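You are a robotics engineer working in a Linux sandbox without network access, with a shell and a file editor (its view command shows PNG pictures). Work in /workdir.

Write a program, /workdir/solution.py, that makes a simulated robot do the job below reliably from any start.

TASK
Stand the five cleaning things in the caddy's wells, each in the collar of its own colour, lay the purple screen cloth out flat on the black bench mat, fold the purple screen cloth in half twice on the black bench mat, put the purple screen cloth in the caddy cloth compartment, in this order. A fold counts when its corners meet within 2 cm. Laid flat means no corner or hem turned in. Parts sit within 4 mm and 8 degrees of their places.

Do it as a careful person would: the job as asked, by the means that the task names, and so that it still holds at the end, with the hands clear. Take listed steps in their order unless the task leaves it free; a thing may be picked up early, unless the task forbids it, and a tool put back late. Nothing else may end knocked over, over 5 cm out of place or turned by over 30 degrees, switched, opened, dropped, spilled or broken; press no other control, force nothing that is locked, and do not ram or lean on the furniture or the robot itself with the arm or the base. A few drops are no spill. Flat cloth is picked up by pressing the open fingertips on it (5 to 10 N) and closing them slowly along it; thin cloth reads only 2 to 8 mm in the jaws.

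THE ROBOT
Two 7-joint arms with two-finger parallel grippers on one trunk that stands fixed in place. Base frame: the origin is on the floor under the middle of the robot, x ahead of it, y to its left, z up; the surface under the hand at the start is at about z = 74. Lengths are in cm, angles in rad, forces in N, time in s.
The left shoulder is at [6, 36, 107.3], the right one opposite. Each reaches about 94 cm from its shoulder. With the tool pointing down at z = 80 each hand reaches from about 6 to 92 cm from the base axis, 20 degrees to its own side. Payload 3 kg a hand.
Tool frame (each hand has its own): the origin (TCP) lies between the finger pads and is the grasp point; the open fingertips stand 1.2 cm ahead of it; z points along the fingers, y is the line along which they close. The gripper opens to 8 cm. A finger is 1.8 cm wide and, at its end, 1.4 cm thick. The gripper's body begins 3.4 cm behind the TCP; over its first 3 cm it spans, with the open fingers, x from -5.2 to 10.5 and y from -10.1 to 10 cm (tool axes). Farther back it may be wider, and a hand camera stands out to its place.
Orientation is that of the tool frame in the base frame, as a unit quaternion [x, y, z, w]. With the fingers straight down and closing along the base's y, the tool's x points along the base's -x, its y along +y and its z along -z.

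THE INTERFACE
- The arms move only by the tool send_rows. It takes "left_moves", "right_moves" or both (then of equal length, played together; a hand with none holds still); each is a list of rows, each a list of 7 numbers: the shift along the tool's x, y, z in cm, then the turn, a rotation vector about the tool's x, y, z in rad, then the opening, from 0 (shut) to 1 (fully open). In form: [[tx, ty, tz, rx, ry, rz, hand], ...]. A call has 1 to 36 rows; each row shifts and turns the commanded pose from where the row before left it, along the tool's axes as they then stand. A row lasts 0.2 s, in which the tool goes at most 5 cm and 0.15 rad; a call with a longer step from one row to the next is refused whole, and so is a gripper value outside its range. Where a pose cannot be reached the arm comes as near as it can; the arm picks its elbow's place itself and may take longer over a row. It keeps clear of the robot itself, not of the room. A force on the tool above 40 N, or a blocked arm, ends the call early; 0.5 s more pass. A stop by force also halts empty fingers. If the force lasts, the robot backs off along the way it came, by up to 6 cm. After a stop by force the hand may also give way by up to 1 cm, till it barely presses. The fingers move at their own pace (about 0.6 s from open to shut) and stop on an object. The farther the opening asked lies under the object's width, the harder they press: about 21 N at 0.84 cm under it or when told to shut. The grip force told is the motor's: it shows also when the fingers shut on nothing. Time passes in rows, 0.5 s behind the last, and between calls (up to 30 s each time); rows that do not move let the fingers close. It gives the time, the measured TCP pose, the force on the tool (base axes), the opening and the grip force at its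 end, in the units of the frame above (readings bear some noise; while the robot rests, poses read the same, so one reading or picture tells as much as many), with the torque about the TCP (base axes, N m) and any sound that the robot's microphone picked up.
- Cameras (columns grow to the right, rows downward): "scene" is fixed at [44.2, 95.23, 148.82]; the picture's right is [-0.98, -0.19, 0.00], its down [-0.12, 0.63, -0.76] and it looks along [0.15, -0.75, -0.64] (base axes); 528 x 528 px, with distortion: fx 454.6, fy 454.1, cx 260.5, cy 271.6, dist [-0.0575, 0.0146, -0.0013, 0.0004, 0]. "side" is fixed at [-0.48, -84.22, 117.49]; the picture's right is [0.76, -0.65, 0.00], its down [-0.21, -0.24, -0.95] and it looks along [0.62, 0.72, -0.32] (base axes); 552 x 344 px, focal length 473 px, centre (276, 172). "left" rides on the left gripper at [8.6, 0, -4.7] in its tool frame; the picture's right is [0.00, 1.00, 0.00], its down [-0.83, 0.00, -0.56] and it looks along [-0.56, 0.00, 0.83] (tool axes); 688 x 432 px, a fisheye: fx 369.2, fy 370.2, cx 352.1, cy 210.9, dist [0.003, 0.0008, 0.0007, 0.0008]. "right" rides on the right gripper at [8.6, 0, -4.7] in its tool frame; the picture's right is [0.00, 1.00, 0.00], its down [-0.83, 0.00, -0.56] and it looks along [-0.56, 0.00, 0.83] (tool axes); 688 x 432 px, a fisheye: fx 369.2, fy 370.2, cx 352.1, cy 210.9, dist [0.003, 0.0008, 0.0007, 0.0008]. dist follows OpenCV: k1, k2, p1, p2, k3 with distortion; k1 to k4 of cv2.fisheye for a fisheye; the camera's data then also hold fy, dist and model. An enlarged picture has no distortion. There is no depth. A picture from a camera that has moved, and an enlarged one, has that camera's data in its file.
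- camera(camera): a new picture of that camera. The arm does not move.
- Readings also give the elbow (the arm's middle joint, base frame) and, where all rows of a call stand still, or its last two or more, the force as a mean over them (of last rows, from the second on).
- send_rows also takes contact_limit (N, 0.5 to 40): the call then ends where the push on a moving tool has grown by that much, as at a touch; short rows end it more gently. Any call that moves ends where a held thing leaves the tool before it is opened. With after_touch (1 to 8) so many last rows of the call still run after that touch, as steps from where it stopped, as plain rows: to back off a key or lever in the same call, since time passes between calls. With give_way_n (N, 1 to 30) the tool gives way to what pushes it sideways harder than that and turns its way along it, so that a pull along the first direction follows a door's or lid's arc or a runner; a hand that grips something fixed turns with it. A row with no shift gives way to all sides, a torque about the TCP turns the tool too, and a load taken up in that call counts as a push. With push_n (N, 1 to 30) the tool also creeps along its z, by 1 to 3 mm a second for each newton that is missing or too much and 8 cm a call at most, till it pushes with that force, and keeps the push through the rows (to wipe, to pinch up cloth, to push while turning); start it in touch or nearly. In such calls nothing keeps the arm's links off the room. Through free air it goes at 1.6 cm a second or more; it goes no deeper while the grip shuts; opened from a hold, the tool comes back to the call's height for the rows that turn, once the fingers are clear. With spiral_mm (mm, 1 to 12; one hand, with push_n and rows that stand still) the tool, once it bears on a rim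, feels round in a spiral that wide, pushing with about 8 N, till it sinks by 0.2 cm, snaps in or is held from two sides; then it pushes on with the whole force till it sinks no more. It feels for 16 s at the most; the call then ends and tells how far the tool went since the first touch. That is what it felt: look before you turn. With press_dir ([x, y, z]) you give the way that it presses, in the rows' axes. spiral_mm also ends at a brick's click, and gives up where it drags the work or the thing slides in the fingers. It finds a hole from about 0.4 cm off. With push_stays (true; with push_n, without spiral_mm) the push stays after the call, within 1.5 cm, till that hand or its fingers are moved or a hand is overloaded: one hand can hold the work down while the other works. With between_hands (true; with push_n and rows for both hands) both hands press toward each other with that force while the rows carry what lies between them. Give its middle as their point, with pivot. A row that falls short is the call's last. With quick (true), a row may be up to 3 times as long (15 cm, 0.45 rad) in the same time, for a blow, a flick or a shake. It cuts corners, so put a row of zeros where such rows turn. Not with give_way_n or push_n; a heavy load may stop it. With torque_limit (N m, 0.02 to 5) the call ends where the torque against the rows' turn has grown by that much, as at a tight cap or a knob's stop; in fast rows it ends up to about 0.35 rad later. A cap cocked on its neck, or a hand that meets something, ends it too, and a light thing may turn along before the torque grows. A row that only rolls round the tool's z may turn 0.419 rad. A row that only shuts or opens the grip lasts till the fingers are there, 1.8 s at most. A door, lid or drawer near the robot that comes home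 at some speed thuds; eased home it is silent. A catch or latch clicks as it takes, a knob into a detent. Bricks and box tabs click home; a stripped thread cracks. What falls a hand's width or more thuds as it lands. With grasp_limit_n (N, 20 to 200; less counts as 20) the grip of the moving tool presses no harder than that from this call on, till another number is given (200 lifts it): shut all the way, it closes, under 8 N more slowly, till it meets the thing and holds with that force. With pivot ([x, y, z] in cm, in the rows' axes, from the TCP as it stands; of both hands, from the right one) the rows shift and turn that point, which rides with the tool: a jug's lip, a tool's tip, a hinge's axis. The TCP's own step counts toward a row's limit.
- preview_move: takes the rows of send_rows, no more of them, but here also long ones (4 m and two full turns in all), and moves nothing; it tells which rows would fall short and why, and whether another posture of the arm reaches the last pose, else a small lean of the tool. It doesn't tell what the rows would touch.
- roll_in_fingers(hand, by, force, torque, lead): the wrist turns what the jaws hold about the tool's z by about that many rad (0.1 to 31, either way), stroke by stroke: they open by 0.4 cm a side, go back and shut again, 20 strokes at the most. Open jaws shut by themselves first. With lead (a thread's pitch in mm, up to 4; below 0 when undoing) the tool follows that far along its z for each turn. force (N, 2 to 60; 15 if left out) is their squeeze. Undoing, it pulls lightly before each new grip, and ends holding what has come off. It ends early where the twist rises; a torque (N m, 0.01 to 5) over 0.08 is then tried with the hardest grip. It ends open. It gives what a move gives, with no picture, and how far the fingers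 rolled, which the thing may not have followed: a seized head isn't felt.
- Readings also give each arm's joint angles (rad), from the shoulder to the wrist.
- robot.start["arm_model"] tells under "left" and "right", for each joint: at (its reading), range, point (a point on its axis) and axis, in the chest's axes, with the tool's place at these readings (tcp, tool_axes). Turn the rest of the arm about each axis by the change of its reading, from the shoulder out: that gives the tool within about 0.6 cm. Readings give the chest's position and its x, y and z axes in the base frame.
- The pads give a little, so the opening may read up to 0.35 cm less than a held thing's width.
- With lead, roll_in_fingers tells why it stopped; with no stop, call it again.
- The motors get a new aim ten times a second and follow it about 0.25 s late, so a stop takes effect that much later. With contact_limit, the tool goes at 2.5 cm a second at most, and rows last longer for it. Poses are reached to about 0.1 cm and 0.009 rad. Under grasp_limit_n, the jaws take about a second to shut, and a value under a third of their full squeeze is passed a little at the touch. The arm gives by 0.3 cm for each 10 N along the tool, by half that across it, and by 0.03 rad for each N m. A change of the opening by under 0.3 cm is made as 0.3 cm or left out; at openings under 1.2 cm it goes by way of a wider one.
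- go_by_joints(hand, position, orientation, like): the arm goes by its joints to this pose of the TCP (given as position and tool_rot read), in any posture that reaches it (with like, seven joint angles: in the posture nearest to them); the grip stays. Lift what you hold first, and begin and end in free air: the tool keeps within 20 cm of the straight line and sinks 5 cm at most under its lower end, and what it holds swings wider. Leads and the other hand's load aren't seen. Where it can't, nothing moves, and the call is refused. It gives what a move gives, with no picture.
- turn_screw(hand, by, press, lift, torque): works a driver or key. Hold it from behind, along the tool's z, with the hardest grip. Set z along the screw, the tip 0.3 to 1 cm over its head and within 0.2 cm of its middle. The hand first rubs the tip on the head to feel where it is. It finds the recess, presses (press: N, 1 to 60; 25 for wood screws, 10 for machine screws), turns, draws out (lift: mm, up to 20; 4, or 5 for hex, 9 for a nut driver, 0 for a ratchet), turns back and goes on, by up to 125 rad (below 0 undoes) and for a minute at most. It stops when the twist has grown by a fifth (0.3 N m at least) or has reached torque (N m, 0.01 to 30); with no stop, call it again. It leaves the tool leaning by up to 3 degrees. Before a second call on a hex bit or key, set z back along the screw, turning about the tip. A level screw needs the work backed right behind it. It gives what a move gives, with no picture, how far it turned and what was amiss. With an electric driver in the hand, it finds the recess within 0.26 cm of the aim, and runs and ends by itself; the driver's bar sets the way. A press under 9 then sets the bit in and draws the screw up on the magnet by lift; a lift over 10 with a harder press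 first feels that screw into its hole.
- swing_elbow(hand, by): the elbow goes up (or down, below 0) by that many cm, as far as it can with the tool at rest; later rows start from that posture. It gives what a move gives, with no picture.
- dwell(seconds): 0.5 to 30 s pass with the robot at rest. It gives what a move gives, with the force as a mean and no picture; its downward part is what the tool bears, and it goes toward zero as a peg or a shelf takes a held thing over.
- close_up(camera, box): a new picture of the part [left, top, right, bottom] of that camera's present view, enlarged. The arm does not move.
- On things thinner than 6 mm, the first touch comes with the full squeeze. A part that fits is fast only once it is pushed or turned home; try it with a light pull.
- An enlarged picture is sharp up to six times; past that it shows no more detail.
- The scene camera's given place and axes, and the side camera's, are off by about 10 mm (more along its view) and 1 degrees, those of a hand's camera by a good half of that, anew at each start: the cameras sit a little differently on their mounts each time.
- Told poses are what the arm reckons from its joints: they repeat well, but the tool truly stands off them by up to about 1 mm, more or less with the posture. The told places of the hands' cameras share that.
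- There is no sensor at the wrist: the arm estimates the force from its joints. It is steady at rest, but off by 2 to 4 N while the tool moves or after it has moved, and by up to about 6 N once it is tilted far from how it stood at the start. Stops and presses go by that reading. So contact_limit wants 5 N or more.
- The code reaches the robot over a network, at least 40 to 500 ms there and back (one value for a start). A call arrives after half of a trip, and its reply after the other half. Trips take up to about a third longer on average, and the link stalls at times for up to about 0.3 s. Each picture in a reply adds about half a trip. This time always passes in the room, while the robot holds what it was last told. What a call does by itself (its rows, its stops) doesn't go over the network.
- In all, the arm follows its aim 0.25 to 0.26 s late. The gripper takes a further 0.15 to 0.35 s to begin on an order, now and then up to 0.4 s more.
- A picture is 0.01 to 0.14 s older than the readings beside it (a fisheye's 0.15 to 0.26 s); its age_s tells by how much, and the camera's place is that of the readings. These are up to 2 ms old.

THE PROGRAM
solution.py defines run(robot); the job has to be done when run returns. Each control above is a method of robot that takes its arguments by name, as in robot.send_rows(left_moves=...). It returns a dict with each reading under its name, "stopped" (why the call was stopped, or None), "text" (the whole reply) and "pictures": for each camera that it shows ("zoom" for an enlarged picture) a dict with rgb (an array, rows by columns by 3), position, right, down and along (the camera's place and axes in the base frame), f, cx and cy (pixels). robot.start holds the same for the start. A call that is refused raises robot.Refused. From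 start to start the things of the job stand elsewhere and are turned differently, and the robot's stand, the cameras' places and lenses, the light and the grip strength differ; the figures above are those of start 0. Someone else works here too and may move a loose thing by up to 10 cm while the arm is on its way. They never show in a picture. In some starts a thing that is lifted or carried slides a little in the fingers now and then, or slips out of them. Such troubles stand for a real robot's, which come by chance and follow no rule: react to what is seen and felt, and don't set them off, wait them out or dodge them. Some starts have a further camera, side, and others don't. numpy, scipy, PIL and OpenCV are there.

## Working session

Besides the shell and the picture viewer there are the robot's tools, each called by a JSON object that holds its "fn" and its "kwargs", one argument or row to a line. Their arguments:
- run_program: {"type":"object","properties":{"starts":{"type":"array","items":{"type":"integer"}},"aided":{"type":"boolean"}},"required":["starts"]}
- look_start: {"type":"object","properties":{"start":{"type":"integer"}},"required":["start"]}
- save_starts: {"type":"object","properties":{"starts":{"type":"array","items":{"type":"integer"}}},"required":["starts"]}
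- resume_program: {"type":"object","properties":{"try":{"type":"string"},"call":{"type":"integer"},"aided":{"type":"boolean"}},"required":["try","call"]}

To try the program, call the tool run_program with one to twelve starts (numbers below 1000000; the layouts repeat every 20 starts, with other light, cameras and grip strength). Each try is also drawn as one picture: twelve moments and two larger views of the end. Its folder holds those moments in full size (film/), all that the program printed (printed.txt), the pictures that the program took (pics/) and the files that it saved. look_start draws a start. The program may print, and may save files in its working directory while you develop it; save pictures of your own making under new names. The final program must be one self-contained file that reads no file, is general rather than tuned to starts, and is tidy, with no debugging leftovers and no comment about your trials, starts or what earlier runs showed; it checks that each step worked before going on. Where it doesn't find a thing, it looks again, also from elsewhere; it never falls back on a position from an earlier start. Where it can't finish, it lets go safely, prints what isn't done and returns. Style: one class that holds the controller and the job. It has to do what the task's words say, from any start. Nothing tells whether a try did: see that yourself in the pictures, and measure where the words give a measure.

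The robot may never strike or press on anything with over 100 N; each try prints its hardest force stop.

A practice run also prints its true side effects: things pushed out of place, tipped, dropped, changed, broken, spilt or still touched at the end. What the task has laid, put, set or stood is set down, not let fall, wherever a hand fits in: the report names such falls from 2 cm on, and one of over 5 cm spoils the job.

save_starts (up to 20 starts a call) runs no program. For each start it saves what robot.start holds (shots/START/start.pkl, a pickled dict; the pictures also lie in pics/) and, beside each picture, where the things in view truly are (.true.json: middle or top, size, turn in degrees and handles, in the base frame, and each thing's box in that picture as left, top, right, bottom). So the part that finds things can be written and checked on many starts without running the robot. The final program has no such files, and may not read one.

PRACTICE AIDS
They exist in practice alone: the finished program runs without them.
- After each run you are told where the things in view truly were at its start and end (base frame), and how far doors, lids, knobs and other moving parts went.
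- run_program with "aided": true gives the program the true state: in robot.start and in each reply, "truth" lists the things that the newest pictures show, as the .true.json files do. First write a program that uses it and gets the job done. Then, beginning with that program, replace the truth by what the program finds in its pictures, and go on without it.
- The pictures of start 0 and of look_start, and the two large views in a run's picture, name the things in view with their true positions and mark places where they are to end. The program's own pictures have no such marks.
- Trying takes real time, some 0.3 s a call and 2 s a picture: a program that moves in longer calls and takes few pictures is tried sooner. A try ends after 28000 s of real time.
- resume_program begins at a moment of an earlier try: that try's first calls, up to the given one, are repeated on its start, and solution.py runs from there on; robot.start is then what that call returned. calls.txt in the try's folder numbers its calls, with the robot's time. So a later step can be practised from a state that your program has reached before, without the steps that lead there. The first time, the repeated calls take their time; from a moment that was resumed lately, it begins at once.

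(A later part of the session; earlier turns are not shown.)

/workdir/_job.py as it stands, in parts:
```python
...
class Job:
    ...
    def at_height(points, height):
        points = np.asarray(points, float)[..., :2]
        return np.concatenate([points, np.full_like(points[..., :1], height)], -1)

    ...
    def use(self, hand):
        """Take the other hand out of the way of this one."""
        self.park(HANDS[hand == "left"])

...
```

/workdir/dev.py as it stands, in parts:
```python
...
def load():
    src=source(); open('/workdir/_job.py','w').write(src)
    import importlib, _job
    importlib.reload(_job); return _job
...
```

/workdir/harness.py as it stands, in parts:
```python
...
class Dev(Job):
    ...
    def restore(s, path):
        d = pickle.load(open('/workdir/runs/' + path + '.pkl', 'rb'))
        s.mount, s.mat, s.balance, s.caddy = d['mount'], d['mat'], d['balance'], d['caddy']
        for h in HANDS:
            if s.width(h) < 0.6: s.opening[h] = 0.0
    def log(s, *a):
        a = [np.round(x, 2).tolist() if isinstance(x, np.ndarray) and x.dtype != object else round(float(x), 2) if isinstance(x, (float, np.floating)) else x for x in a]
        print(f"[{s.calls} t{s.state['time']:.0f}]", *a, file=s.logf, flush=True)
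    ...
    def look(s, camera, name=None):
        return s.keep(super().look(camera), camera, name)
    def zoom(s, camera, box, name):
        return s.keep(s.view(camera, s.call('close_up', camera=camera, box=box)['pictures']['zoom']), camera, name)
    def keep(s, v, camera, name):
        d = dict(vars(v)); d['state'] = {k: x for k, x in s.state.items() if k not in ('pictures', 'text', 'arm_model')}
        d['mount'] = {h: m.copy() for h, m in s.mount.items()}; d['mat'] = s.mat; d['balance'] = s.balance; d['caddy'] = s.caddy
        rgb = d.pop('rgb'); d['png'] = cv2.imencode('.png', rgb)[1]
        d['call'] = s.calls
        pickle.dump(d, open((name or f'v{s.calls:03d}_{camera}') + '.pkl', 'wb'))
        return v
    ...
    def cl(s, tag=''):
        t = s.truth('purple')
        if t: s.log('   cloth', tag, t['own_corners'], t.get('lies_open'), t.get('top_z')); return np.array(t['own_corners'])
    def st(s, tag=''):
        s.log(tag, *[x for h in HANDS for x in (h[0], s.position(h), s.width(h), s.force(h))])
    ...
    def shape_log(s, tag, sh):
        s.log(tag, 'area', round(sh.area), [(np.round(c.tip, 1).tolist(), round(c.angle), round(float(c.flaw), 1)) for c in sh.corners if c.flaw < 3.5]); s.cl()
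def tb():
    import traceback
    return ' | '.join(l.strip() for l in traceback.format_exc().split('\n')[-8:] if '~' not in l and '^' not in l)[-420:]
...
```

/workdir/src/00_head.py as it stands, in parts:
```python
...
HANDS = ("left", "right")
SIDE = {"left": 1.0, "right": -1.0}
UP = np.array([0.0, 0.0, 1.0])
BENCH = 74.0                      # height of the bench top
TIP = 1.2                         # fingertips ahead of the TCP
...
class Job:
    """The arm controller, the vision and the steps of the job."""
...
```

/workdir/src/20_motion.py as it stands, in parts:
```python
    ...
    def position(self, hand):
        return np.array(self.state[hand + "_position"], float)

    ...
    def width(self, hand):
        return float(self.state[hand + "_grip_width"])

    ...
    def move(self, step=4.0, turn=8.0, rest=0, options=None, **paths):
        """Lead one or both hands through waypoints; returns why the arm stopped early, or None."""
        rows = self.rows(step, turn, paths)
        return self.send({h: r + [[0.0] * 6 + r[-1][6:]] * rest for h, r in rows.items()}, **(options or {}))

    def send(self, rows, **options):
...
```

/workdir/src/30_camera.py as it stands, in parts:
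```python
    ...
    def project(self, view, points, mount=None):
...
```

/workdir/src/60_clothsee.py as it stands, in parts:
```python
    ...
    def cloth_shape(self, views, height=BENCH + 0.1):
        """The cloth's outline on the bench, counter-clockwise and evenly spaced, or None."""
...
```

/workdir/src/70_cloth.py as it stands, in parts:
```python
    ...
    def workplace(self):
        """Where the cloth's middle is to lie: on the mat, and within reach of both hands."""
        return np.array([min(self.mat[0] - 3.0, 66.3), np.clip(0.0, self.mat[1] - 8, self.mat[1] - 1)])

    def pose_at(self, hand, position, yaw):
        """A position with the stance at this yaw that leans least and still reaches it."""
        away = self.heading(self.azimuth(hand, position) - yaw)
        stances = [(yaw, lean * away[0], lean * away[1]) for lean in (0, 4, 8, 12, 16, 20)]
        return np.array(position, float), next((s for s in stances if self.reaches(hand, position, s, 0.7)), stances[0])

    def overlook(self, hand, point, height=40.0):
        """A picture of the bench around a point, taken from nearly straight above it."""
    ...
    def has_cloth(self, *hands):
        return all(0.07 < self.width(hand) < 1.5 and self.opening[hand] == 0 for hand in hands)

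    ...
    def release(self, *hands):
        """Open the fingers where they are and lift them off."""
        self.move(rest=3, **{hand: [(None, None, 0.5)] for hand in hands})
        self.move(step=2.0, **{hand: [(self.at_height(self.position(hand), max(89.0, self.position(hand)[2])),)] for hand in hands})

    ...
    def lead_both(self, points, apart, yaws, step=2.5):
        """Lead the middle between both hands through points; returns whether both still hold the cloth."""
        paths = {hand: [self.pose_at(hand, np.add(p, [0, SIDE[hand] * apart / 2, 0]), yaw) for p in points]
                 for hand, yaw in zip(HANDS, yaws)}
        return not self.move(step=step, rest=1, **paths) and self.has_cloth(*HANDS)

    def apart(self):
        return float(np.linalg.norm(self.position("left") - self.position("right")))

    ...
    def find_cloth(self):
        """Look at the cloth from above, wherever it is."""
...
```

```bash
cd /workdir && cat src/50_stock.py dev.py sv.py lg.sh
```

```text
    # ------------------------------------------------------------------ keeping clear

    def surface(self, thing, foot, axis):
        """Points on the surface of a thing."""
        levels, radii = np.array(thing.shape).T
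        heights = np.linspace(0, levels[-1], 9)
        across = self.unit(np.cross(axis, [0.6, 0.8, 0.1]))
        ring = self.heading(np.arange(0, 360, 45)).T @ [across, np.cross(axis, across)]
        return (foot + heights[:, None, None] * axis + np.interp(heights, levels, radii)[:, None, None] * ring).reshape(-1, 3)

    def fixtures(self):
        """Points on the wall, on the caddy's rim and on the leaflet that leans behind it."""
        y, z = (a.ravel() for a in np.meshgrid(np.arange(-60.0, 70.0, 2.0), np.arange(0.0, 28.0, 2.0)))
        wall = np.column_stack([self.on_mat(np.full_like(y, WALL), y), BENCH + z])
        near = np.abs(y) < 36
        leaflet = np.column_stack([self.placed(self.caddy, WELL_ROW + 4.9 + 0.5 * z[near], y[near]), BENCH + z[near]])
        span = np.linspace(-0.5, 0.5, 26)
        rim = [self.placed(self.caddy, *(CADDY * np.column_stack(np.broadcast_arrays(x, y))).T)
               for x, y in ((span, -0.5), (span, 0.5), (-0.5, span), (0.5, span), (0.28, span))]
        return np.vstack([wall, leaflet, self.at_height(np.vstack(rim), COLLAR_TOP)])

    def neighbours(self, name):
        return {other: self.surface(THINGS[other], seen.foot, seen.axis) for other, seen in self.seen.items() if other != name}

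    def clearance(self, position, stance, gap, points):
        """Distance from the points, and from the bench, to a hand whose fingers stand gap apart."""
        axes = self.tool(*stance)
        local = (points - position) @ axes
        boxes = (([-5.2, -10.1, -25.0], [10.5, 10.1, -3.4]), ([-0.9, -gap / 2 - 1.5, -3.4], [0.9, gap / 2 + 1.5, TIP]))
        beyond = [np.maximum(low - local, local - high) for low, high in np.array(boxes)]
        distance = min(np.min(np.linalg.norm(np.maximum(b, 0), axis=1) + np.minimum(b.max(1), 0), initial=50) for b in beyond)
        return min(distance, position[2] - self.hang(stance) - BENCH)

    def hang(self, stance):
        """How far the gripper's body reaches below the TCP."""
        corners = np.array([[x, y, -3.4] for x in (-5.2, 10.5) for y in (-10.1, 10.1)])
        return -(corners @ self.tool(*stance)[2]).min()

    def grasps(self, hand, name, foot):
        """Stances for holding a thing that stands at foot, best first, each with what is in its way or None."""
        thing, position = THINGS[name], foot + THINGS[name].grip * UP
        others, fixed = self.neighbours(name), self.fixtures()
        options = []
        for pitch in (8, 20, 32, 44):
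            for yaw in range(-90, 91, 15):
                if not self.reaches(hand, position, (yaw, pitch), 1.0):
                    continue
                room = {key: self.clearance(position, (yaw, pitch), thing.width + 2.4, points)
                        for key, points in (*others.items(), ("fixtures", fixed))}
                tightest = min(room, key=room.get)
                if room["fixtures"] > 0.5:
                    cloth = self.clearance(position, (yaw, pitch), thing.width + 2.4, self.heap)
                    merit = min(room[tightest], 1.2) + 0.15 * min(cloth, 1.0) - pitch / 25 - abs(yaw) / 400
                    options.append((merit + 5 * (room[tightest] > 0.4), (yaw, pitch), None if room[tightest] > 0.4 else tightest))
        return [option[1:] for option in sorted(options, key=lambda option: -option[0])]

    def free_spot(self, name):
        """The place on the mat, within reach of both hands, that is farthest from everything else."""
        taken = np.vstack([self.fixtures(), self.heap, *self.neighbours(name).values()])[:, :2]
        spots = np.array([self.on_mat(x, y) for x in np.arange(-17.0, 6.0, 2.0) for y in np.arange(-22.0, 22.0, 2.0)])
        spots = spots[(np.abs(spots[:, 1]) < 15) & (spots[:, 0] > 44) & (spots[:, 0] < 68)]
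        room = np.linalg.norm(spots[:, None] - taken, axis=2).min(1)
        return self.at_height(spots[np.argmax(np.minimum(room, 13) + 0.05 * spots[:, 1] - 0.02 * spots[:, 0])], BENCH)

    # ------------------------------------------------------------------ finding, taking and setting down

    def scan(self, hand):
        """Take a picture and note the things that it shows well."""
        view = self.look(hand)
        for name in THINGS:
            found = None if name in self.stocked else self.find_thing(view, name, self.last_place.get(name))
            if found and (name not in self.seen or found.score > 0.75):
                self.seen[name] = found
        return view

    def note_heap(self, view):
        """Keep a rough dome over the crumpled cloth, to stay clear of it."""
        low, cell = self.on_mat(-30, -62), 1.0
        mask, seen = self.from_above(view, self.coloured(view, PURPLE), low, low + [60, 124], cell, BENCH + 3)
        depth = ndimage.distance_transform_edt(ndimage.binary_fill_holes(mask * seen)) * cell
        if np.count_nonzero(depth) > 60:
            self.heap = np.column_stack([low + np.argwhere(depth) * cell, BENCH + np.minimum(2.5 + 1.5 * depth[depth > 0], 9.5)])

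    def outlooks(self, near):
        """Poses from which the hands' cameras see the whole bench, those nearest to a point first."""
        poses = [(hand, np.array([*self.on_mat(x, SIDE[hand] * y), 98.0]), (SIDE[hand] * yaw, 0)) for hand in HANDS
                 for x, y, yaw in ((-16, 30, 75), (-22, 42, 0), (-6, 44, 0), (2, 24, 50), (-14, 50, -60),
                                   (-20, 10, 0), (-4, 14, 0), (-10, 12, -60))]
        poses = [pose for pose in poses if self.reaches(*pose)]
        return sorted(poses, key=lambda pose: np.linalg.norm(pose[1][:2] + 9 * self.heading(pose[2][0]) - near[:2]))

    def use(self, hand):
        """Take the other hand out of the way of this one."""
        self.park(HANDS[hand == "left"])

    def search(self, name, near):
        """Look over the bench until a thing is found."""
        for hand, position, stance in self.outlooks(near):
            if name in self.seen:
                return
            self.use(hand)
            self.travel(hand, position, stance, 1.0)
            self.note_heap(self.scan(hand))
        if name not in self.seen:
            raise Unfinished(f"the {name} was not found")

    def pick(self, hand, name, stance):
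        """Grip a standing thing near its top. Returns its foot and axis in the tool's axes, or None."""
        thing, expected = THINGS[name], self.seen.pop(name).foot
        opening = (thing.width + 2.4) / 8
        level = 87.0 + max(self.hang(stance), TIP)
        back = (level - BENCH - thing.grip) * np.tan(np.radians(stance[1])) * self.heading(stance[0])
        self.use(hand)
        self.travel(hand, self.at_height(expected[:2] - back, level), stance, opening)
        self.scan(hand)
        found = self.seen.get(name)
        if not found or not found.standing or np.linalg.norm(found.foot - expected) > 1.5:
            return None
        position = found.foot + thing.grip * UP
        top = self.at_height(position, found.foot[2] + thing.shape[-1][0] + TIP + 1.0)
        stopped = (self.move(step=2.0, **{hand: [(self.at_height(position, level), stance), (top,)]})
                   or self.go(hand, position, stance, step=0.5, rest=1, options={"contact_limit": 8}))
        found = self.find_thing(self.look(hand), name, found.foot)
        if not stopped and found and found.standing and np.linalg.norm(found.foot + thing.grip * UP - position) < 0.9:
            self.settle(hand, found.foot + thing.grip * UP, stance)
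            self.move(**{hand: [(None, None, (thing.width + 0.8) / 8), (None, None, 0.0)]}, rest=4)
            if abs(self.width(hand) - thing.width) < max(0.5, 0.3 * thing.width):
                axes = self.orientation(hand)
                return SimpleNamespace(name=name, foot=(found.foot - self.position(hand)) @ axes, axis=UP @ axes)
        self.let_go(hand, opening)
        return None

    def let_go(self, hand, opening):
        """Open the fingers a little and lift the hand straight off."""
        self.move(**{hand: [(None, None, opening)]}, rest=3)
        self.go(hand, self.at_height(self.position(hand), 87.0 + max(self.hang(self.stance(hand)), TIP)), step=1.5)

    def holding(self, hand, held):
        return self.width(hand) > 0.4 * THINGS[held.name].width

    def check_grip(self, hand, held, view):
        """Measure anew how a thing sits in the fingers; returns whether it was seen there."""
        axes, position = self.orientation(hand), self.position(hand)

        def pose_of(values):
            turn = Rotation.from_rotvec([values[3], values[4], 0.0])
            return position + axes @ (turn.apply(held.foot) + values[:3]), axes @ turn.apply(held.axis)

        values, agree = self.fit_pose([view], THINGS[held.name], pose_of, np.zeros(5), np.array([0.3, 0.5, 0.1, 5.0, 1.0]),
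                                      (0.8, 0.5, 0.3, 0.2))
        foot, axis = pose_of(values)
        held.foot, held.axis = (foot - position) @ axes, axis @ axes
        return agree > 0.4

    def hand_for(self, held, foot, stance):
        """Where the TCP has to be for the held thing's foot to be at this point."""
        return foot - self.tool(*stance) @ held.foot

    def carry(self, hand, held, route, stance):
        """Carry a thing along a route, no higher than is needed; returns whether it is still held."""
        thing, start, first = THINGS[held.name], self.position(hand), self.stance(hand)
        foot = self.foot_of(hand, held)
        points = np.vstack([self.fixtures(), self.heap, *self.neighbours(held.name).values()])
        corners = np.array([foot, *route])[:, :2]
        way = np.vstack([np.linspace(a, b, 16) for a, b in zip(corners, corners[1:])])
        close = np.linalg.norm(points[:, None, :2] - way, axis=2).min(1) < max(r for _, r in thing.shape) + 1.5
        level = max(route[-1][2], np.max(points[close, 2], initial=BENCH) + 1.2)
        stances = [*np.linspace(first, [*stance, 0.0][:3], 16), *[stance] * (len(way) - 16)]
        while level < 86 and min(self.clearance(self.hand_for(held, self.at_height(spot, level), s), s, thing.width, points)
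                                 for spot, s in zip(way[1:], stances[1:])) < 0.8:
            level += 1.0
        path = [(self.hand_for(held, self.at_height(spot, level), stance), stance) for spot in route]
        stopped = (self.go(hand, start + (level - foot[2]) * UP, step=1.0)
                   or self.move(step=2.5, turn=6.0, rest=1, **{hand: [*path, (self.hand_for(held, route[-1], stance),)]}))
        return not stopped and self.holding(hand, held)

    def lower(self, hand, held, level, step):
        """Lower the held thing's foot to a level or until it touches; returns the height that it reached."""
        for limit in (6, 8):
            height = self.foot_of(hand, held)[2]
            if height > level + 0.75 and not self.go(hand, self.position(hand) - (height - level) * UP, step=step,
                                                     options={"contact_limit": limit}):
                break
        return self.foot_of(hand, held)[2]

    def foot_of(self, hand, held):
        return self.position(hand) + self.orientation(hand) @ held.foot

    def set_down(self, hand, held):
        """Stand the held thing on a free part of the mat."""
        thing, spot, pitch = THINGS[held.name], self.free_spot(held.name), self.stance(hand)[1]
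        stance = next((s for s, _ in self.grasps(hand, held.name, spot) if abs(s[1] - pitch) < 5), (0, pitch))
        if self.carry(hand, held, [spot + 1.5 * UP], stance):
            self.check_grip(hand, held, self.look(hand))
            self.lower(hand, held, BENCH - 0.4, 0.2)
        self.seen[held.name] = SimpleNamespace(foot=self.at_height(self.foot_of(hand, held), BENCH), axis=UP, standing=True)
        self.let_go(hand, (thing.width + 1.6) / 8)

    # ------------------------------------------------------------------ stocking the caddy

    def insert(self, held):
        """Stand the thing that the left hand holds in its well; returns whether it went in."""
        thing, stance = THINGS[held.name], (self.caddy[2], self.stance("left")[1])
        hover = COLLAR_TOP + 0.9
        route = [self.at_height(self.placed(self.caddy, WELL_ROW - back, thing.well), hover) for back in (7.0, 0.0)]
        if not self.carry("left", held, route, stance):
            return False
        for nudge in ((0, 0), (0.2, 0), (-0.2, 0), (0, 0.2), (0, -0.2)):
            view = self.look("left")
            if not self.fit_caddy(view) or not self.check_grip("left", held, view):
                return False
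            goal = self.at_height(self.well(thing) + nudge, COLLAR_TOP + 0.4)
            self.settle("left", self.hand_for(held, goal, stance), stance)
            if (self.lower("left", held, COLLAR_TOP - 0.8, 0.1) < COLLAR_TOP - 0.55
                    and self.lower("left", held, WELL_FLOOR - 0.3, 0.2) < WELL_FLOOR + 0.8):
                self.let_go("left", (self.width("left") + 0.7) / 8)
                return True
            self.go("left", self.hand_for(held, self.at_height(goal, hover), stance), step=0.5, rest=1)
        return False

    def locate_caddy(self):
        for x, y, z in ((3, 42.5, 92), (0, 36, 94), (-4, 48, 94), (-8, 42.5, 96)):
            self.travel("left", np.array([*self.on_mat(x, y), z]), (0, 5), 1.0)
            if self.find_caddy(self.look("left")):
                return
        raise Unfinished("the caddy was not found")

    def advance(self, name, shift=False):
        """Do the next thing that brings a thing nearer to its well, or (shift) only out of the way."""
        self.search(name, self.last_place.get(name, self.mat))
        found = self.seen[name]
        self.last_place[name] = found.foot
        if not found.standing:
            raise Unfinished("lying")
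        hand = "left" if found.foot[1] > -18 else "right"
        options = self.grasps(hand, name, found.foot)
        if not options:
            raise Unfinished(f"the {name} is out of reach")
        stance, blocker = options[0]
        if blocker and not shift:
            return self.advance(blocker, True)
        held = self.pick(hand, name, stance)
        if held and hand == "left" and not shift and stance[1] < 25 and self.insert(held):
            self.stocked.append(name)
            self.seen[name] = SimpleNamespace(foot=self.at_height(self.well(THINGS[name]), WELL_FLOOR), axis=UP, standing=True)
        elif held and self.holding(hand, held):
            self.set_down(hand, held)
        elif held:
            self.let_go(hand, 0.5)

    def stock_caddy(self):
        self.locate_caddy()
        for name in THINGS:
            self.search(name, self.on_mat(-20, 42 if name[0] in "gr" else -42))
        for name in THINGS:
            for _ in range(10):
                if name not in self.stocked:
                    self.advance(name)
import sys, glob, pickle, json, time, numpy as np
def source(): return ''.join(open(f).read() for f in sorted(glob.glob('/workdir/src/*.py')))
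def load():
    src=source(); open('/workdir/_job.py','w').write(src)
    import importlib, _job
    importlib.reload(_job); return _job
class Fake:
    def __init__(s,i): s.start=pickle.load(open(f'/workdir/shots/{i}/start.pkl','rb'))
def truth0(i):
    d={}
    for f in glob.glob(f'/workdir/shots/{i}/pics/*.true.json'):
        for o in json.load(open(f))['things']: d[o['name']]=o
    return d
def build(exp):
    open('/workdir/solution.py','w').write(source().split('\ndef run(robot)')[0]+open('/workdir/harness.py').read()+'\n'+open(exp).read())
from types import SimpleNamespace
import cv2, os
from PIL import Image
def loadview(path):
    d=pickle.load(open(path,'rb'))
    if d.get('png') is not None: d['rgb']=cv2.imdecode(d['png'],cv2.IMREAD_COLOR)
    d.setdefault('gap',8.0)
    return SimpleNamespace(**d)
def runs(n=None):
    al=sorted(glob.glob('/workdir/runs/*'))
    n=n or int(os.path.basename(al[-1])[:3])
    return sorted([d for d in al if int(os.path.basename(d)[:3])==n],key=lambda d:int(d.split('start')[-1].split('_')[0]))
def showv(paths,cols=3,scale=0.7,out='/workdir/v/a.png'):
    from tools import sheet
    paths=[p for p in paths if os.path.exists(p)]
    sheet([loadview(p).rgb for p in paths],cols,out,scale,[p.split('start')[-1].replace('.pkl','') for p in paths])

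def setup(J,d,first='c0'):
    """Job with calibration and white balance from a run's saved views"""
    i=int(d.split('start')[-1].split('_')[0]); j=J.Job(Fake(i%20)); fs=sorted(glob.glob(d+'/*.pkl'),key=os.path.getmtime)
    w=loadview(fs[-1]); j.mount=w.mount; j.mat=w.mat
    if hasattr(w,'balance'): j.balance=w.balance; j.caddy=w.caddy; return j
    for h in J.HANDS:
        view=[v for v in map(loadview,fs[:2]) if v.camera==h][0]
        grid = j.at_height(j.on_mat(*np.meshgrid(np.linspace(-20, 20, 30), np.linspace(-26, 26, 30))), 74)
        pixels = j.project(view, grid); c,r = pixels[j.clear_of_fingers(view, pixels)].astype(int).T
        n = np.median(view.rgb[r,c], axis=0); j.balance[h]=n.mean()/n
    return j
def overlay(j,v,thing,foot,axis,half=50,k=4):
    u=j.project(v,j.outline(v,thing,foot,axis)); c=u.mean(0); half=max(half,0.65*np.ptp(u,axis=0).max()); k=360/(2*half)
    M=np.array([[k,0,(half-c[0])*k],[0,k,(half-c[1])*k]])
    im=cv2.warpAffine(v.rgb,M,(360,360),flags=cv2.INTER_CUBIC)
    p,n,f=j.trace(v,j.tint(v,thing),thing,foot,axis,0.3)
    for a,b,ok in zip(u,p,f):
        cv2.circle(im,tuple(((M@np.r_[a,1])*16).astype(int)),20,(255,255,255),-1,cv2.LINE_AA,4)
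        if ok: cv2.circle(im,tuple(((M@np.r_[b,1])*16).astype(int)),20,(255,0,255),-1,cv2.LINE_AA,4)
    return im
if __name__=='__main__': build(sys.argv[1])
from dev import *
n=int(sys.argv[1]); names=sys.argv[2].split(','); sc=float(sys.argv[3]) if len(sys.argv)>3 else 0.5
from tools import sheet
ims=[];lab=[]
for d in runs(n):
    if len(sys.argv)>4 and d.split('start')[-1] not in sys.argv[4].split(','): continue
    for k in names:
        f=glob.glob(f'{d}/{k}*.pkl')
        im=loadview(sorted(f)[0]).rgb if f else np.zeros((432,688,3),np.uint8)
        if im.shape[0]>432: im=cv2.resize(im,None,fx=432/im.shape[0],fy=432/im.shape[0],interpolation=cv2.INTER_AREA)
        ims.append(im); lab.append(d.split('start')[-1]+' '+k)
sheet(ims,len(names) if len(names)>1 else 3,'v/a.png',sc,lab)
#!/bin/bash
# condensed logs of a run
for d in runs/$1_*; do echo "== $d"; grep -vE "${2:-PICK.*ok|INSERT.*True|^$}" $d/log.txt | cut -c1-200 | tail -n ${3:-25}; done
```

```bash
cd /workdir && ./lg.sh 015 'zzz' 30 && python3 sv.py 15 a6,a7,a8 0.6 2,11,7 && python3 -c "
import json,glob
for f in glob.glob('shots/2/pics/*scene*.true.json'):
    for o in json.load(open(f))['things']:
        if 'purple' in o['name'] or 'compart' in o['name']: print(o)
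"
```

```text
== runs/015_start11
[26 t48] TOSS True
[28 t51] trailing ([61.4, -13.5], 99, 1.6, 1.6) true 0.3
[36 t68] pinch right [59.83, -10.36] 47 False 4.0
[42 t85] pinch right [59.73, -10.1] 48 True 0.2
[46 t99] trailing ([64.8, 3.8], 87, 1.6, 37.1) true 0.4
[52 t117] pinch left [61.28, -1.14] -44 True 0.2
[54 t127] stretch 35.69
[59 t138] trailing ([76.3, -3.8], 92, 0.8, 29.4) true 0.6
[65 t158] pinch left [72.58, -2.62] -138 True 0.2
[65 t158] OPEN True
[67 t166] stretch 27.78
[68 t172] LAY True
[74 t183] flat area 877 [([49.0, -16.0], 92, 0.8), ([76.2, -16.2], 87, 1.1), ([76.2, 16.1], 69, 3.2), ([47.7, 14.7], 99, 1.9)]
[74 t183]    cloth  [[49.1, -15.9, 74.1], [71.4, -14.8, 74.1], [76.9, 15.5, 74.1], [47.8, 14.4, 74.1]] 0.85 76.7
[82 t204] pinch left [75.36, 13.16] -176 False 4.0
[87 t215] STOP stopped in row 10 (left hand): the held thing left the tool; the commanded pose is now the measured one
[88 t216] pinch left [74.41, 12.43] -214 True 0.29
[90 t222] take FAILED right [76.24, -16.23]
[92 t228]    cloth held [[52.3, -14.9, 74.1], [68.8, -1.8, 74.5], [52.1, 11.3, 75.7], [49.0, 15.2, 74.1]] 0.45 77.3
[98 t247] fold1 area 456 [([52.2, -14.9], 89, 0.6), ([59.4, 16.8], 84, 0.9), ([46.3, 14.7], 89, 1.3)]
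[98 t247]    cloth  [[52.3, -14.9, 74.1], [68.8, -1.8, 74.5], [52.5, 12.9, 75.3], [49.0, 15.2, 74.1]] 0.46 77.4
[98 t247] END
== runs/015_start18
[26 t46] TOSS True
[28 t48] trailing None true None
[28 t48] OPEN False
[36 t62] pinch right [50.79, -7.89] -30 True 0.18
[41 t76] TOSS True
[43 t79] trailing ([67.8, -21.8], 69, 4.1, 11.3) true 0.1
[49 t89] pinch right [68.03, -17.52] 40 True 0.18
[53 t103] trailing ([67.3, -1.1], 63, 3.8, 32.9) true 2.0
[53 t103] OPEN False
[67 t137] pinch right [60.71, -16.48] 0 False 4.0
[67 t137] TOSS False
[70 t139] flat area 350 [([59.5, -34.3], 73, 2.0), ([66.1, 0.2], 67, 3.1), ([52.3, -9.6], 121, 2.9)]
[70 t139]    cloth  [[55.8, -30.0, 74.3], [60.8, -15.3, 74.1], [65.8, -1.5, 78.4], [64.5, -5.7, 74.1]] 0.35 78.4
[70 t139] END
== runs/015_start2
[26 t46] TOSS True
[28 t48] trailing ([65.1, -12.0], 102, 1.4, 2.8) true 0.3
[34 t59] pinch right [63.0, -9.49] 52 True 0.19
[38 t73] trailing ([63.7, 5.7], 102, 1.4, 38.9) true 0.1
[44 t86] pinch left [60.14, 0.9] -41 True 0.19
[46 t96] stretch 37.6
[51 t106] trailing ([75.6, -2.8], 87, 0.9, 30.0) true 0.5
[57 t124] pinch left [71.93, -1.64] -132 True 0.22
[57 t124] OPEN True
[59 t132] stretch 27.95
[60 t138] LAY True
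[66 t148] flat area 886 [([47.4, -14.8], 84, 1.2), ([76.5, -15.9], 87, 1.1), ([76.2, 16.3], 78, 1.3), ([50.5, 16.5], 132, 2.8), ([47.5, 13.9], 128, 3.1)]
[66 t148]    cloth  [[47.7, -14.6, 74.1], [74.7, -13.5, 74.1], [74.2, 14.9, 74.1], [49.6, 14.3, 74.1]] 0.88 76.4
[74 t166] pinch left [72.98, 13.65] -83 False 4.0
[80 t175] pinch left [72.27, 13.49] -86 True 0.19
[88 t190] pinch right [73.54, -13.93] 90 False 4.0
[94 t202] pinch right [72.81, -13.74] 87 True 0.29
[96 t207]    cloth held [[49.3, -15.2, 74.1], [51.1, -12.6, 75.0], [56.1, 15.2, 74.3], [50.7, 14.5, 74.0]] 0.37 76.9
[101 t217] fold1 area 378 [([49.5, -15.3], 80, 3.1), ([60.2, -16.1], 81, 1.7), ([61.5, 16.4], 81, 1.8), ([50.6, 16.1], 125, 2.7), ([48.6, 13.4], 139, 3.4)]
[101 t217]    cloth  [[49.3, -15.2, 74.1], [50.7, -12.8, 75.0], [57.7, 15.1, 74.3], [50.7, 14.5, 74.0]] 0.37 76.9
[101 t217] END
== runs/015_start7
[26 t52] TOSS True
[28 t54] trailing ([62.9, -13.7], 100, 1.5, 1.8) true 0.3
[34 t68] pinch right [60.88, -11.06] 55 True 0.22
[38 t82] trailing ([56.6, 2.4], 92, 1.3, 35.5) true 0.2
[44 t96] pinch left [54.68, -3.53] -31 True 0.19
[46 t107] stretch 33.8
[51 t117] trailing ([73.9, -6.3], 80, 1.3, 25.3) true 0.7
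[57 t133] pinch left [69.75, -5.43] -130 True 0.19
[57 t133] OPEN True
[59 t144] stretch 25.97
[60 t150] LAY True
[66 t162] flat area 749 [([52.4, -14.7], 94, 2.8), ([76.7, 15.2], 78, 2.0), ([47.6, 11.5], 94, 0.9)]
[66 t162]    cloth  [[52.6, -14.2, 74.1], [76.6, -13.9, 74.1], [77.0, 13.5, 74.1], [47.7, 11.3, 74.3]] 0.72 77.6
[66 t162] END
{'name': 'purple screen cloth', 'centre': [60.8, -35.6, 76.1], 'corners': [[56.4, -44.2, 74.2], [66.1, -44.5, 75.2], [70.2, -30.6, 74.9], [55.7, -24.7, 75.7]], 'top_z': 80.2, 'own_corners': [[55.7, -24.7, 75.7], [60.4, -33.3, 74.1], [66.3, -41.8, 74.1], [66.5, -28.1, 74.2]], 'lies_open': 0.23, 'box': [213, 367, 296, 459]}
{'name': 'caddy cloth compartment', 'top': [62.6, 43.5, 74.5], 'size': [19.0, 19.4], 'yaw': 90.0}
```

View /workdir/v/a.png

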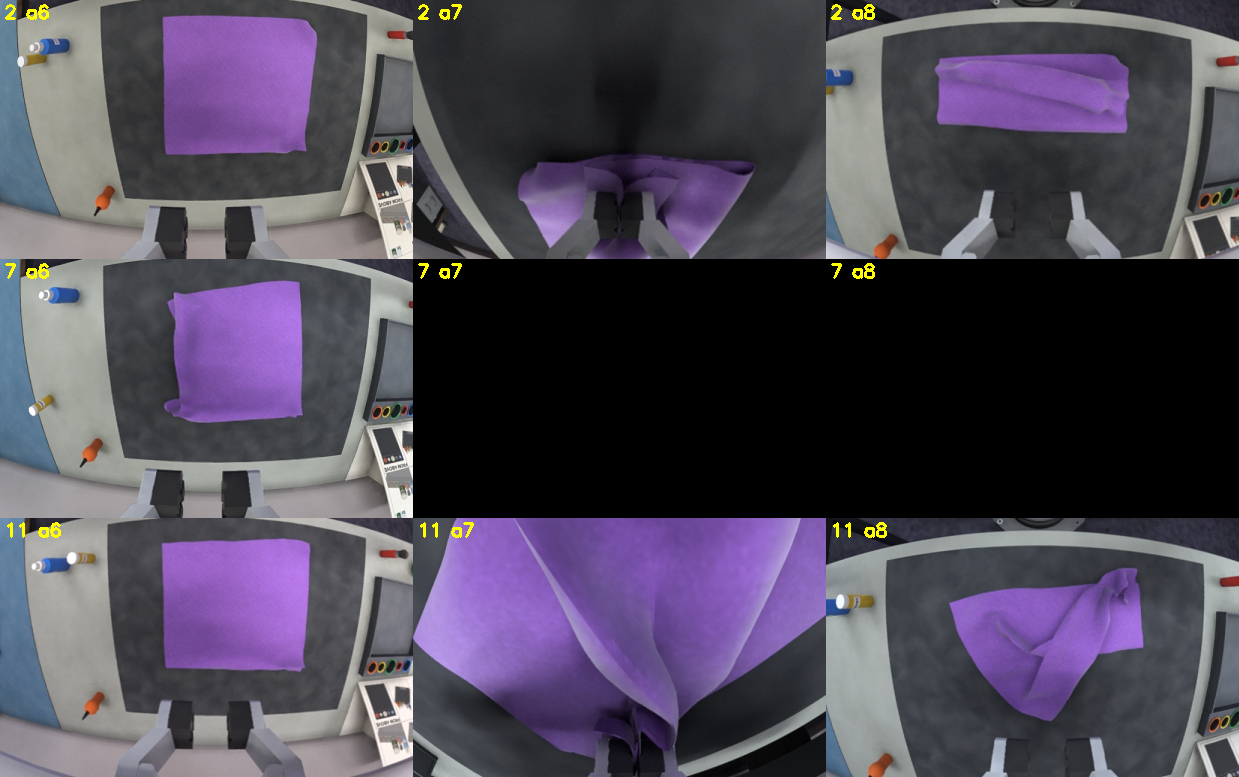

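```bash
cd /workdir
sed -n 55,70p runs/015_start2/calls.txt | cut -c1-150; ls runs/015_start2 | head -30 | tr '\n' ' '; cat tools.py | head -30; ls runs | tail -8
```

```text
55 114.2 s send_rows
56 122.6 s send_rows
57 123.7 s send_rows
58 127.7 s send_rows
59 132.0 s send_rows
60 137.8 s send_rows
61 139.5 s send_rows
62 141.6 s send_rows
63 145.0 s send_rows
64 148.3 s send_rows
65 148.4 s camera
66 148.5 s camera
67 151.9 s send_rows
68 152.0 s camera
69 153.8 s send_rows
70 155.6 s send_rows
a6.pkl a7.pkl a8.pkl calls.txt film film.png log.txt pics printed.txt solution.py v002_left.pkl v003_right.pkl v005_left.pkl v006_right.pkl v008_left.pkl v009_right.pkl v011_left.pkl v012_right.pkl v014_left.pkl v015_right.pkl v018_right.pkl v028_right.pkl v030_right.pkl v038_left.pkl v040_left.pkl v051_left.pkl v053_left.pkl v065_right.pkl v068_left.pkl v076_left.pkl import numpy as np, cv2, pickle, json, glob
from PIL import Image
def sheet(ims, cols, out, scale=1.0, labels=None):
    ims=[cv2.resize(np.asarray(i),None,fx=scale,fy=scale,interpolation=cv2.INTER_AREA if scale<1 else cv2.INTER_CUBIC) for i in ims]
    h=max(i.shape[0] for i in ims); w=max(i.shape[1] for i in ims)
    rows=(len(ims)+cols-1)//cols
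    S=np.zeros((rows*h,cols*w,3),np.uint8)
    for k,i in enumerate(ims):
        if i.ndim==2: i=np.dstack([i]*3)
        i=np.ascontiguousarray(i[...,:3])
        if labels: cv2.putText(i,str(labels[k]),(4,18),0,0.6,(255,255,0),2)
        S[k//cols*h:k//cols*h+i.shape[0],k%cols*w:k%cols*w+i.shape[1]]=i
    Image.fromarray(S).save(out)
def st(i): return pickle.load(open(f'/workdir/shots/{i}/start.pkl','rb'))
def lastrun(k=-1): return sorted(glob.glob('/workdir/runs/*'))[k]
def show(names, cols=2, scale=1.0, run=None, out='/workdir/v/a.png'):
    d=run or lastrun()
    ims=[pickle.load(open(f'{d}/{n}.pkl','rb'))['rgb'] for n in names]
    ims=[cv2.resize(i,None,fx=432/i.shape[0],fy=432/i.shape[0],interpolation=cv2.INTER_AREA) if i.shape[0]>432 else i for i in ims]
    sheet(ims,cols,out,scale,names)
def showruns(n, names, cols=3, scale=0.7, out='/workdir/v/a.png'):
    ims=[];lab=[]
    for d in sorted(glob.glob('/workdir/runs/*'))[-n:]:
        for k in names:
            try: ims.append(pickle.load(open(f'{d}/{k}.pkl','rb'))['rgb']); lab.append(d.split('/')[-1]+' '+k)
            except FileNotFoundError: pass
    sheet(ims,cols,out,scale,lab)
013_start16
013_start2
013_start7
014_start2
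015_start11
015_start18
015_start2
015_start7
```

```bash
cd /workdir && python3 - <<'E'
s=open('harness.py').read()
s=s.replace("    def keep(s, v","""    def snap(s, name, centre=None, half=26, camera='scene'):
        if not hasattr(s, 'fixed'): s.fixed = {}
        if camera not in s.fixed: s.fixed[camera] = Job.look(s, camera)
        v = s.fixed[camera]; c = np.array([*s.workplace(), 78.0]) if centre is None else np.array(centre, float)
        u = s.project(v, c); r = half * v.focal[0] / np.linalg.norm(c - v.origin)
        H, W = v.rgb.shape[:2]
        s.zoom(camera, [int(max(0, u[0] - r)), int(max(0, u[1] - r * .63)), int(min(W, u[0] + r)), int(min(H, u[1] + r * .63))], name)
    def keep(s, v""")
s+='''
def runno():
    import os
    return int(os.path.basename(os.getcwd())[:3])
def startno():
    import os
    return int(os.getcwd().split('start')[-1].split('_')[0])
'''
open('harness.py','w').write(s)
E
cat > exp3.py <<'E'
def run(robot):
    j = Dev(robot); j.restore('015_start2/a6')
    try:
        x, y = j.workplace(); yaws = (-90, 90); ap = j.apart() - 0.6
        j.snap('b0', [x - 17, y, 96])
        j.lead_both([[x - 17, y, 104.0], [x - 13, y, 99.0], [x + 3, y, 83.0], [x + 10, y, 81.5]], ap, yaws, 2.0)
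        j.snap('b1'); j.cl('b1')
        j.lead_both([[x + 10, y, 79], [x + 8, y, 75.8]], ap, yaws, 1.0)
        j.snap('b2'); j.cl('b2')
        j.send({h: [[0.0] * 7] * 2 for h in HANDS}, push_n=5); j.st('pressed')
        paths = {h: [(j.position(h) + [0.35 * k, 0, 0], None, 0.06 * k) for k in range(1, 11)] for h in HANDS}
        j.move(step=1, rest=2, options=dict(push_n=5), **paths); j.st('opened')
        j.snap('b3'); j.cl('b3')
        j.move(step=2.0, **{hand: [(j.at_height(j.position(hand), 89.0),)] for hand in HANDS})
        j.snap('b4')
        sh = j.find_cloth(); j.look('right', 'b5'); j.shape_log('flat', sh)
    except Exception as e:
        j.log(tb())
    j.log('END')
E
python3 dev.py exp3.py
```

```text
(no output)
```

{"fn": "resume_program", "kwargs": {
  "try": "015_start2",
  "call": 59,
  "aided": true
}}

```text
start 2: the program ran to its end; ended at 146 s after 11 calls; force stops 0; side effects: none; picture: runs/016_start2/film.png
truly, at the start (base frame, cm): blue screen spray middle [50.7, -37.6, 79.5], turned -101.0 degrees; red screen brush middle [47.1, 37.7, 78.5], turned -71.0 degrees; green polish jar middle [51.1, 57.5, 76.9], turned -166.0 degrees; yellow swab tube middle [52.6, -44.4, 78.0], turned 46.0 degrees; orange dust blower middle [86.7, -31.6, 79.2], turned -87.0 degrees; purple screen cloth middle [60.8, -35.6, 76.1], its own corners [[55.7, -24.7, 75.7], [60.4, -33.3, 74.1], [66.3, -41.8, 74.1], [66.5, -28.1, 74.2]], 23% lying open; black bench mat top [66.4, 1.0, 74.0], turned -90.0 degrees; caddy cloth compartment top [62.6, 43.5, 74.5], turned 90.0 degrees; screen care caddy middle [65.2, 43.5, 75.5], turned -90.0 degrees
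truly, at the end (base frame, cm): blue screen spray middle [50.7, -37.6, 79.5], turned -101.0 degrees; red screen brush middle [47.1, 37.7, 78.5], turned -71.0 degrees; green polish jar middle [51.1, 57.5, 76.9], turned -166.0 degrees; yellow swab tube middle [52.6, -44.4, 78.0], turned 46.0 degrees; orange dust blower middle [86.7, -31.6, 79.2], turned -87.0 degrees; purple screen cloth middle [63.9, 0.0, 74.3], its own corners [[49.5, -15.2, 74.1], [77.6, -14.8, 74.1], [77.7, 14.8, 74.1], [49.0, 15.1, 74.1]], 84% lying open; black bench mat top [66.4, 1.0, 74.0], turned -90.0 degrees; caddy cloth compartment top [62.6, 43.5, 74.5], turned 90.0 degrees; screen care caddy middle [65.2, 43.5, 75.5], turned -90.0 degrees; caddy leaflet middle [89.6, 54.0, 87.3], turned -90.0 degrees
```

```bash
cd /workdir && ./lg.sh 016 zzz && python3 sv.py 16 b0,b1,b2,b3,b4,b5 0.6 && python3 - <<'E'
s=open('sv.py').read()
s=s.replace("len(names) if len(names)>1 else 3","(len(names) if len(ims)>len(names) or len(names)<4 else 3) if len(names)>1 else 3")
open('sv.py','w').write(s)
E
python3 sv.py 16 b0,b1,b2,b3,b4,b5 0.7
```

```text
== runs/016_start2
[4 t138]    cloth b1 [[48.6, -14.6, 74.1], [73.9, -14.6, 78.9], [74.2, 15.3, 78.9], [48.9, 14.6, 74.1]] 0.83 81.9
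[6 t140]    cloth b2 [[48.6, -14.6, 74.1], [72.9, -14.7, 74.1], [73.1, 15.2, 74.0], [49.0, 14.9, 74.1]] 0.78 76.4
[7 t141] pressed l [71.56, 13.99, 75.77] 0.22 [1.2, -0.9, 4.1] r [71.47, -13.94, 75.74] 0.19 [-0.7, 1.3, 2.4]
[8 t144] opened l [75.07, 13.89, 75.42] 4.83 [-2.3, -0.9, 5.0] r [75.01, -13.89, 75.38] 4.82 [-4.6, 0.1, 3.8]
[9 t144]    cloth b3 [[49.5, -15.2, 74.1], [78.7, -14.6, 74.0], [78.2, 15.0, 74.0], [49.0, 15.1, 74.1]] 0.85 76.7
[11 t146] Traceback (most recent call last): | File "solution.py", line 1169, in run | sh = j.find_cloth(); j.look('right', 'b5'); j.shape_log('flat', sh) | File "solution.py", line 972, in find_cloth
[11 t146] END
```

View /workdir/v/a.png

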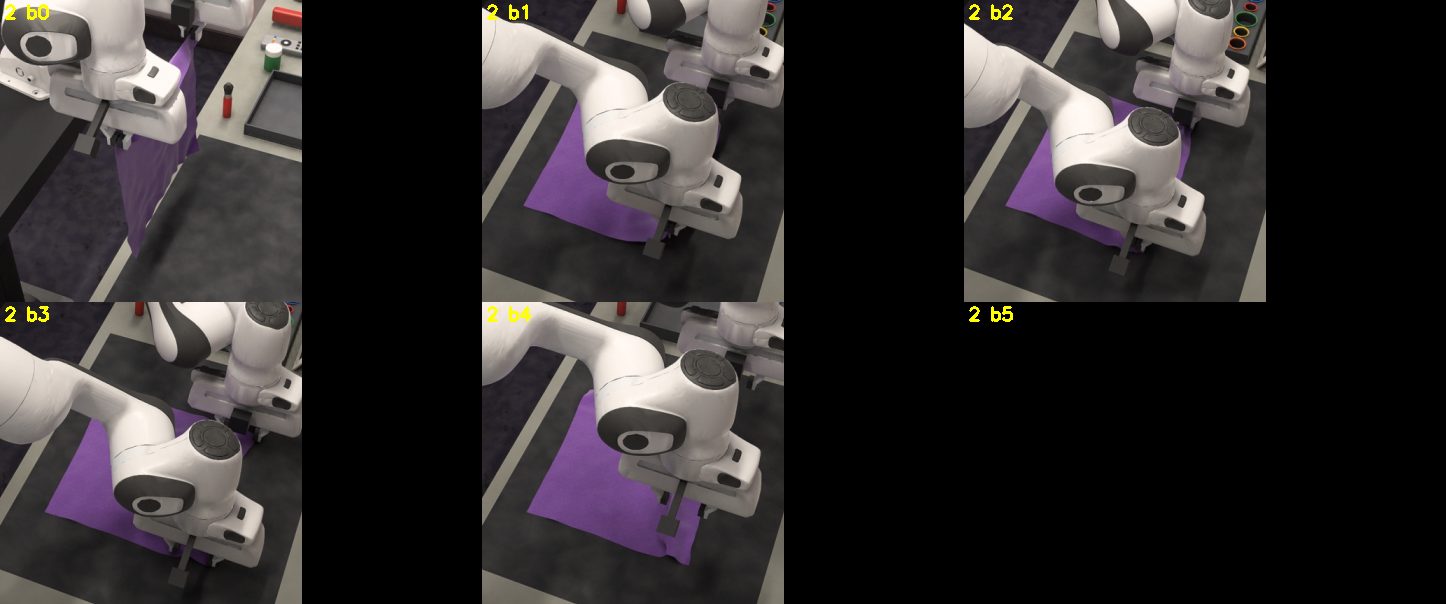

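```bash
cd /workdir && ls runs/016_start2/film && python3 -c "
from PIL import Image
im=Image.open('runs/016_start2/film.png'); print(im.size)"
```

```text
00_0s.png
01_13s.png
02_26s.png
03_32s.png
04_48s.png
05_67s.png
06_79s.png
07_96s.png
08_110s.png
09_123s.png
10_132s.png
11_146s.png
(1280, 1000)
```

```bash
cd /workdir && tail -3 runs/016_start2/calls.txt && cat >> harness.py <<'E'
def above(j, name, hand='right', at=None, h=40):
    j.use(hand); v = j.overlook(hand, j.workplace() if at is None else at, h); j.keep(v, hand, name); sh = j.cloth_shape([v]); j.shape_log(name, sh); return sh
def touch(j, spots, gap):
    poses = {h: j.pose_at(h, j.at_height(p, BENCH + TIP + 0.6), yaw) for h, (p, yaw) in spots.items()}
    j.move(**{h: [(j.at_height(p, 90), s, gap / 8), (p + 3 * UP,)] for h, (p, s) in poses.items()})
    j.move(step=0.8, options={"contact_limit": 8}, **{h: [(p,)] for h, (p, s) in poses.items()})
    j.send({h: [[0.0] * 6 + [gap / 8]] * 2 for h in spots}, push_n=6)
def pinch2(j, spots, gap):
    touch(j, spots, gap)
    closing = np.r_[gap, np.arange(gap, 1.3, -0.4), 0.9, 0.45, 0, 0]
    j.send({h: [[0.0] * 6 + [w / 8] for w in closing] for h in spots}, push_n=7)
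    j.move(step=0.6, rest=1, **{h: [(j.position(h) + 1.2 * UP, None, 0.0)] for h in spots})
    j.log('pinch2', [j.width(h) for h in spots]); return j.has_cloth(*spots)
def drag(j, shifts, n=5):
    j.move(step=0.7, rest=1, options=dict(push_n=n), **{h: [(j.position(h) + [*d, 0],)] for h, d in shifts.items()})
    j.st('dragged')
    j.move(step=2.0, **{hand: [(j.at_height(j.position(hand), 89.0),)] for hand in shifts})
def quad(j, sh):
    cs = sorted(sh.corners, key=lambda c: abs(c.angle - 90))[:4]; cs.sort(key=lambda c: c.tip[0])
    near = sorted(cs[:2], key=lambda c: -c.tip[1]); far = sorted(cs[2:], key=lambda c: -c.tip[1])
    return np.array([c.tip for c in near]), np.array([c.tip for c in far])
E
cat > exp3.py <<'E'
def run(robot):
    j = Dev(robot); j.restore('015_start2/a6')
    try:
        x, y = j.workplace(); yaws = (-90, 90)
        sh = above(j, 'b0')
        near, far = quad(j, sh)
        touch(j, {h: (f + [-1.5, -SIDE[h] * 5], yaw) for h, f, yaw in zip(HANDS, far, yaws)}, 0)
        drag(j, {h: [2.5, 0] for h in HANDS})
        sh = above(j, 'b1'); near, far = quad(j, sh)
        mid = (near + far) / 2
        pinch2(j, {h: (m + [0, -SIDE[h] * 2], yaw) for h, m, yaw in zip(HANDS, mid, yaws)}, 5)
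        x0, y0 = mid.mean(0); ap = j.apart()
        j.lead_both([[x0, y0, 93.0]], ap, yaws, 1.5); j.cl('hang'); j.snap('b2', [x0, y0, 85]); j.cl('hang')
        j.lead_both([[x0 - 6, y0, 93.0], [x0 - 6, y0, 90.0], [x0 + 3, y0, 81], [x0 + 7, y0, 76]], ap, yaws, 1.5); j.snap('b3'); j.cl('laid')
        j.release(*HANDS)
        sh = above(j, 'b4', h=30)
    except Exception as e:
        j.log(tb())
    j.log('END')
E
python3 dev.py exp3.py
```

```text
68 144.1 s close_up
69 146.1 s send_rows
70 146.2 s close_up
```

{"fn": "resume_program", "kwargs": {
  "try": "016_start2",
  "call": 70,
  "aided": true
}}

```text
start 2: the program ran to its end; ended at 200 s after 26 calls; force stops 0; side effects: none; picture: runs/017_start2/film.png
truly, at the start (base frame, cm): blue screen spray middle [50.7, -37.6, 79.5], turned -101.0 degrees; red screen brush middle [47.1, 37.7, 78.5], turned -71.0 degrees; green polish jar middle [51.1, 57.5, 76.9], turned -166.0 degrees; yellow swab tube middle [52.6, -44.4, 78.0], turned 46.0 degrees; orange dust blower middle [86.7, -31.6, 79.2], turned -87.0 degrees; purple screen cloth middle [60.8, -35.6, 76.1], its own corners [[55.7, -24.7, 75.7], [60.4, -33.3, 74.1], [66.3, -41.8, 74.1], [66.5, -28.1, 74.2]], 23% lying open; black bench mat top [66.4, 1.0, 74.0], turned -90.0 degrees; caddy cloth compartment top [62.6, 43.5, 74.5], turned 90.0 degrees; screen care caddy middle [65.2, 43.5, 75.5], turned -90.0 degrees
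truly, at the end (base frame, cm): blue screen spray middle [50.7, -37.6, 79.5], turned -101.0 degrees; red screen brush middle [47.1, 37.7, 78.5], turned -71.0 degrees; green polish jar middle [51.1, 57.5, 76.9], turned -166.0 degrees; yellow swab tube middle [52.6, -44.4, 78.0], turned 46.0 degrees; orange dust blower middle [86.7, -31.6, 79.2], turned -87.0 degrees; purple screen cloth middle [66.4, 0.0, 74.3], its own corners [[58.2, -14.9, 74.1], [59.3, -15.7, 74.1], [60.3, 16.0, 74.1], [59.8, 14.9, 74.1]], 49% lying open; black bench mat top [66.4, 1.0, 74.0], turned -90.0 degrees; caddy cloth compartment top [62.6, 43.5, 74.5], turned 90.0 degrees; screen care caddy middle [65.2, 43.5, 75.5], turned -90.0 degrees; grey replacement remote middle [53.7, 65.5, 74.9], turned 2.0 degrees
```

```bash
cd /workdir && ./lg.sh 017 zzz && python3 sv.py 17 b0,b1,b2,b3,b4 0.7
```

```text
== runs/017_start2
[3 t153] b0 area 842 [([49.3, -15.4], 88, 0.9), ([77.5, -15.2], 89, 2.2), ([48.9, 15.3], 105, 1.7)]
[3 t153]    cloth  [[49.5, -15.2, 74.1], [77.6, -14.8, 74.1], [77.7, 14.8, 74.1], [49.0, 15.1, 74.1]] 0.84 76.3
[7 t161] dragged l [78.31, 9.84, 75.39] 0.0 [-1.6, 0.4, 6.8] r [78.49, -10.18, 75.36] 0.0 [-2.9, -0.2, 5.9]
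[11 t170] b1 area 926 [([49.5, -15.2], 92, 0.8), ([80.4, -15.0], 86, 1.2), ([79.7, 15.4], 83, 2.0), ([49.0, 15.4], 105, 1.8)]
[11 t170]    cloth  [[49.5, -15.2, 74.1], [80.0, -14.9, 74.2], [79.5, 15.0, 74.1], [49.0, 15.1, 74.1]] 0.92 75.7
[16 t181] pinch2 [0.19, 0.19]
[17 t184]    cloth hang [[64.6, -15.2, 77.5], [64.9, -15.8, 77.7], [65.1, 15.9, 77.7], [64.9, 14.9, 78.1]] 0.1 93.2
[19 t184]    cloth hang [[64.6, -15.2, 77.5], [64.9, -15.8, 77.7], [65.1, 15.9, 77.7], [65.0, 14.9, 78.1]] 0.1 93.2
[21 t189]    cloth laid [[58.2, -14.9, 74.1], [59.3, -15.7, 74.1], [60.3, 16.0, 74.1], [59.8, 14.9, 74.1]] 0.46 76.6
[26 t200] b4 area 507 [([58.5, -15.0], 93, 2.3), ([74.3, -16.5], 84, 0.8), ([75.0, 16.3], 76, 1.5), ([60.6, 16.3], 120, 2.2)]
[26 t200]    cloth  [[58.2, -14.9, 74.1], [59.3, -15.7, 74.1], [60.3, 16.0, 74.1], [59.8, 14.9, 74.1]] 0.49 75.6
[26 t200] END
```

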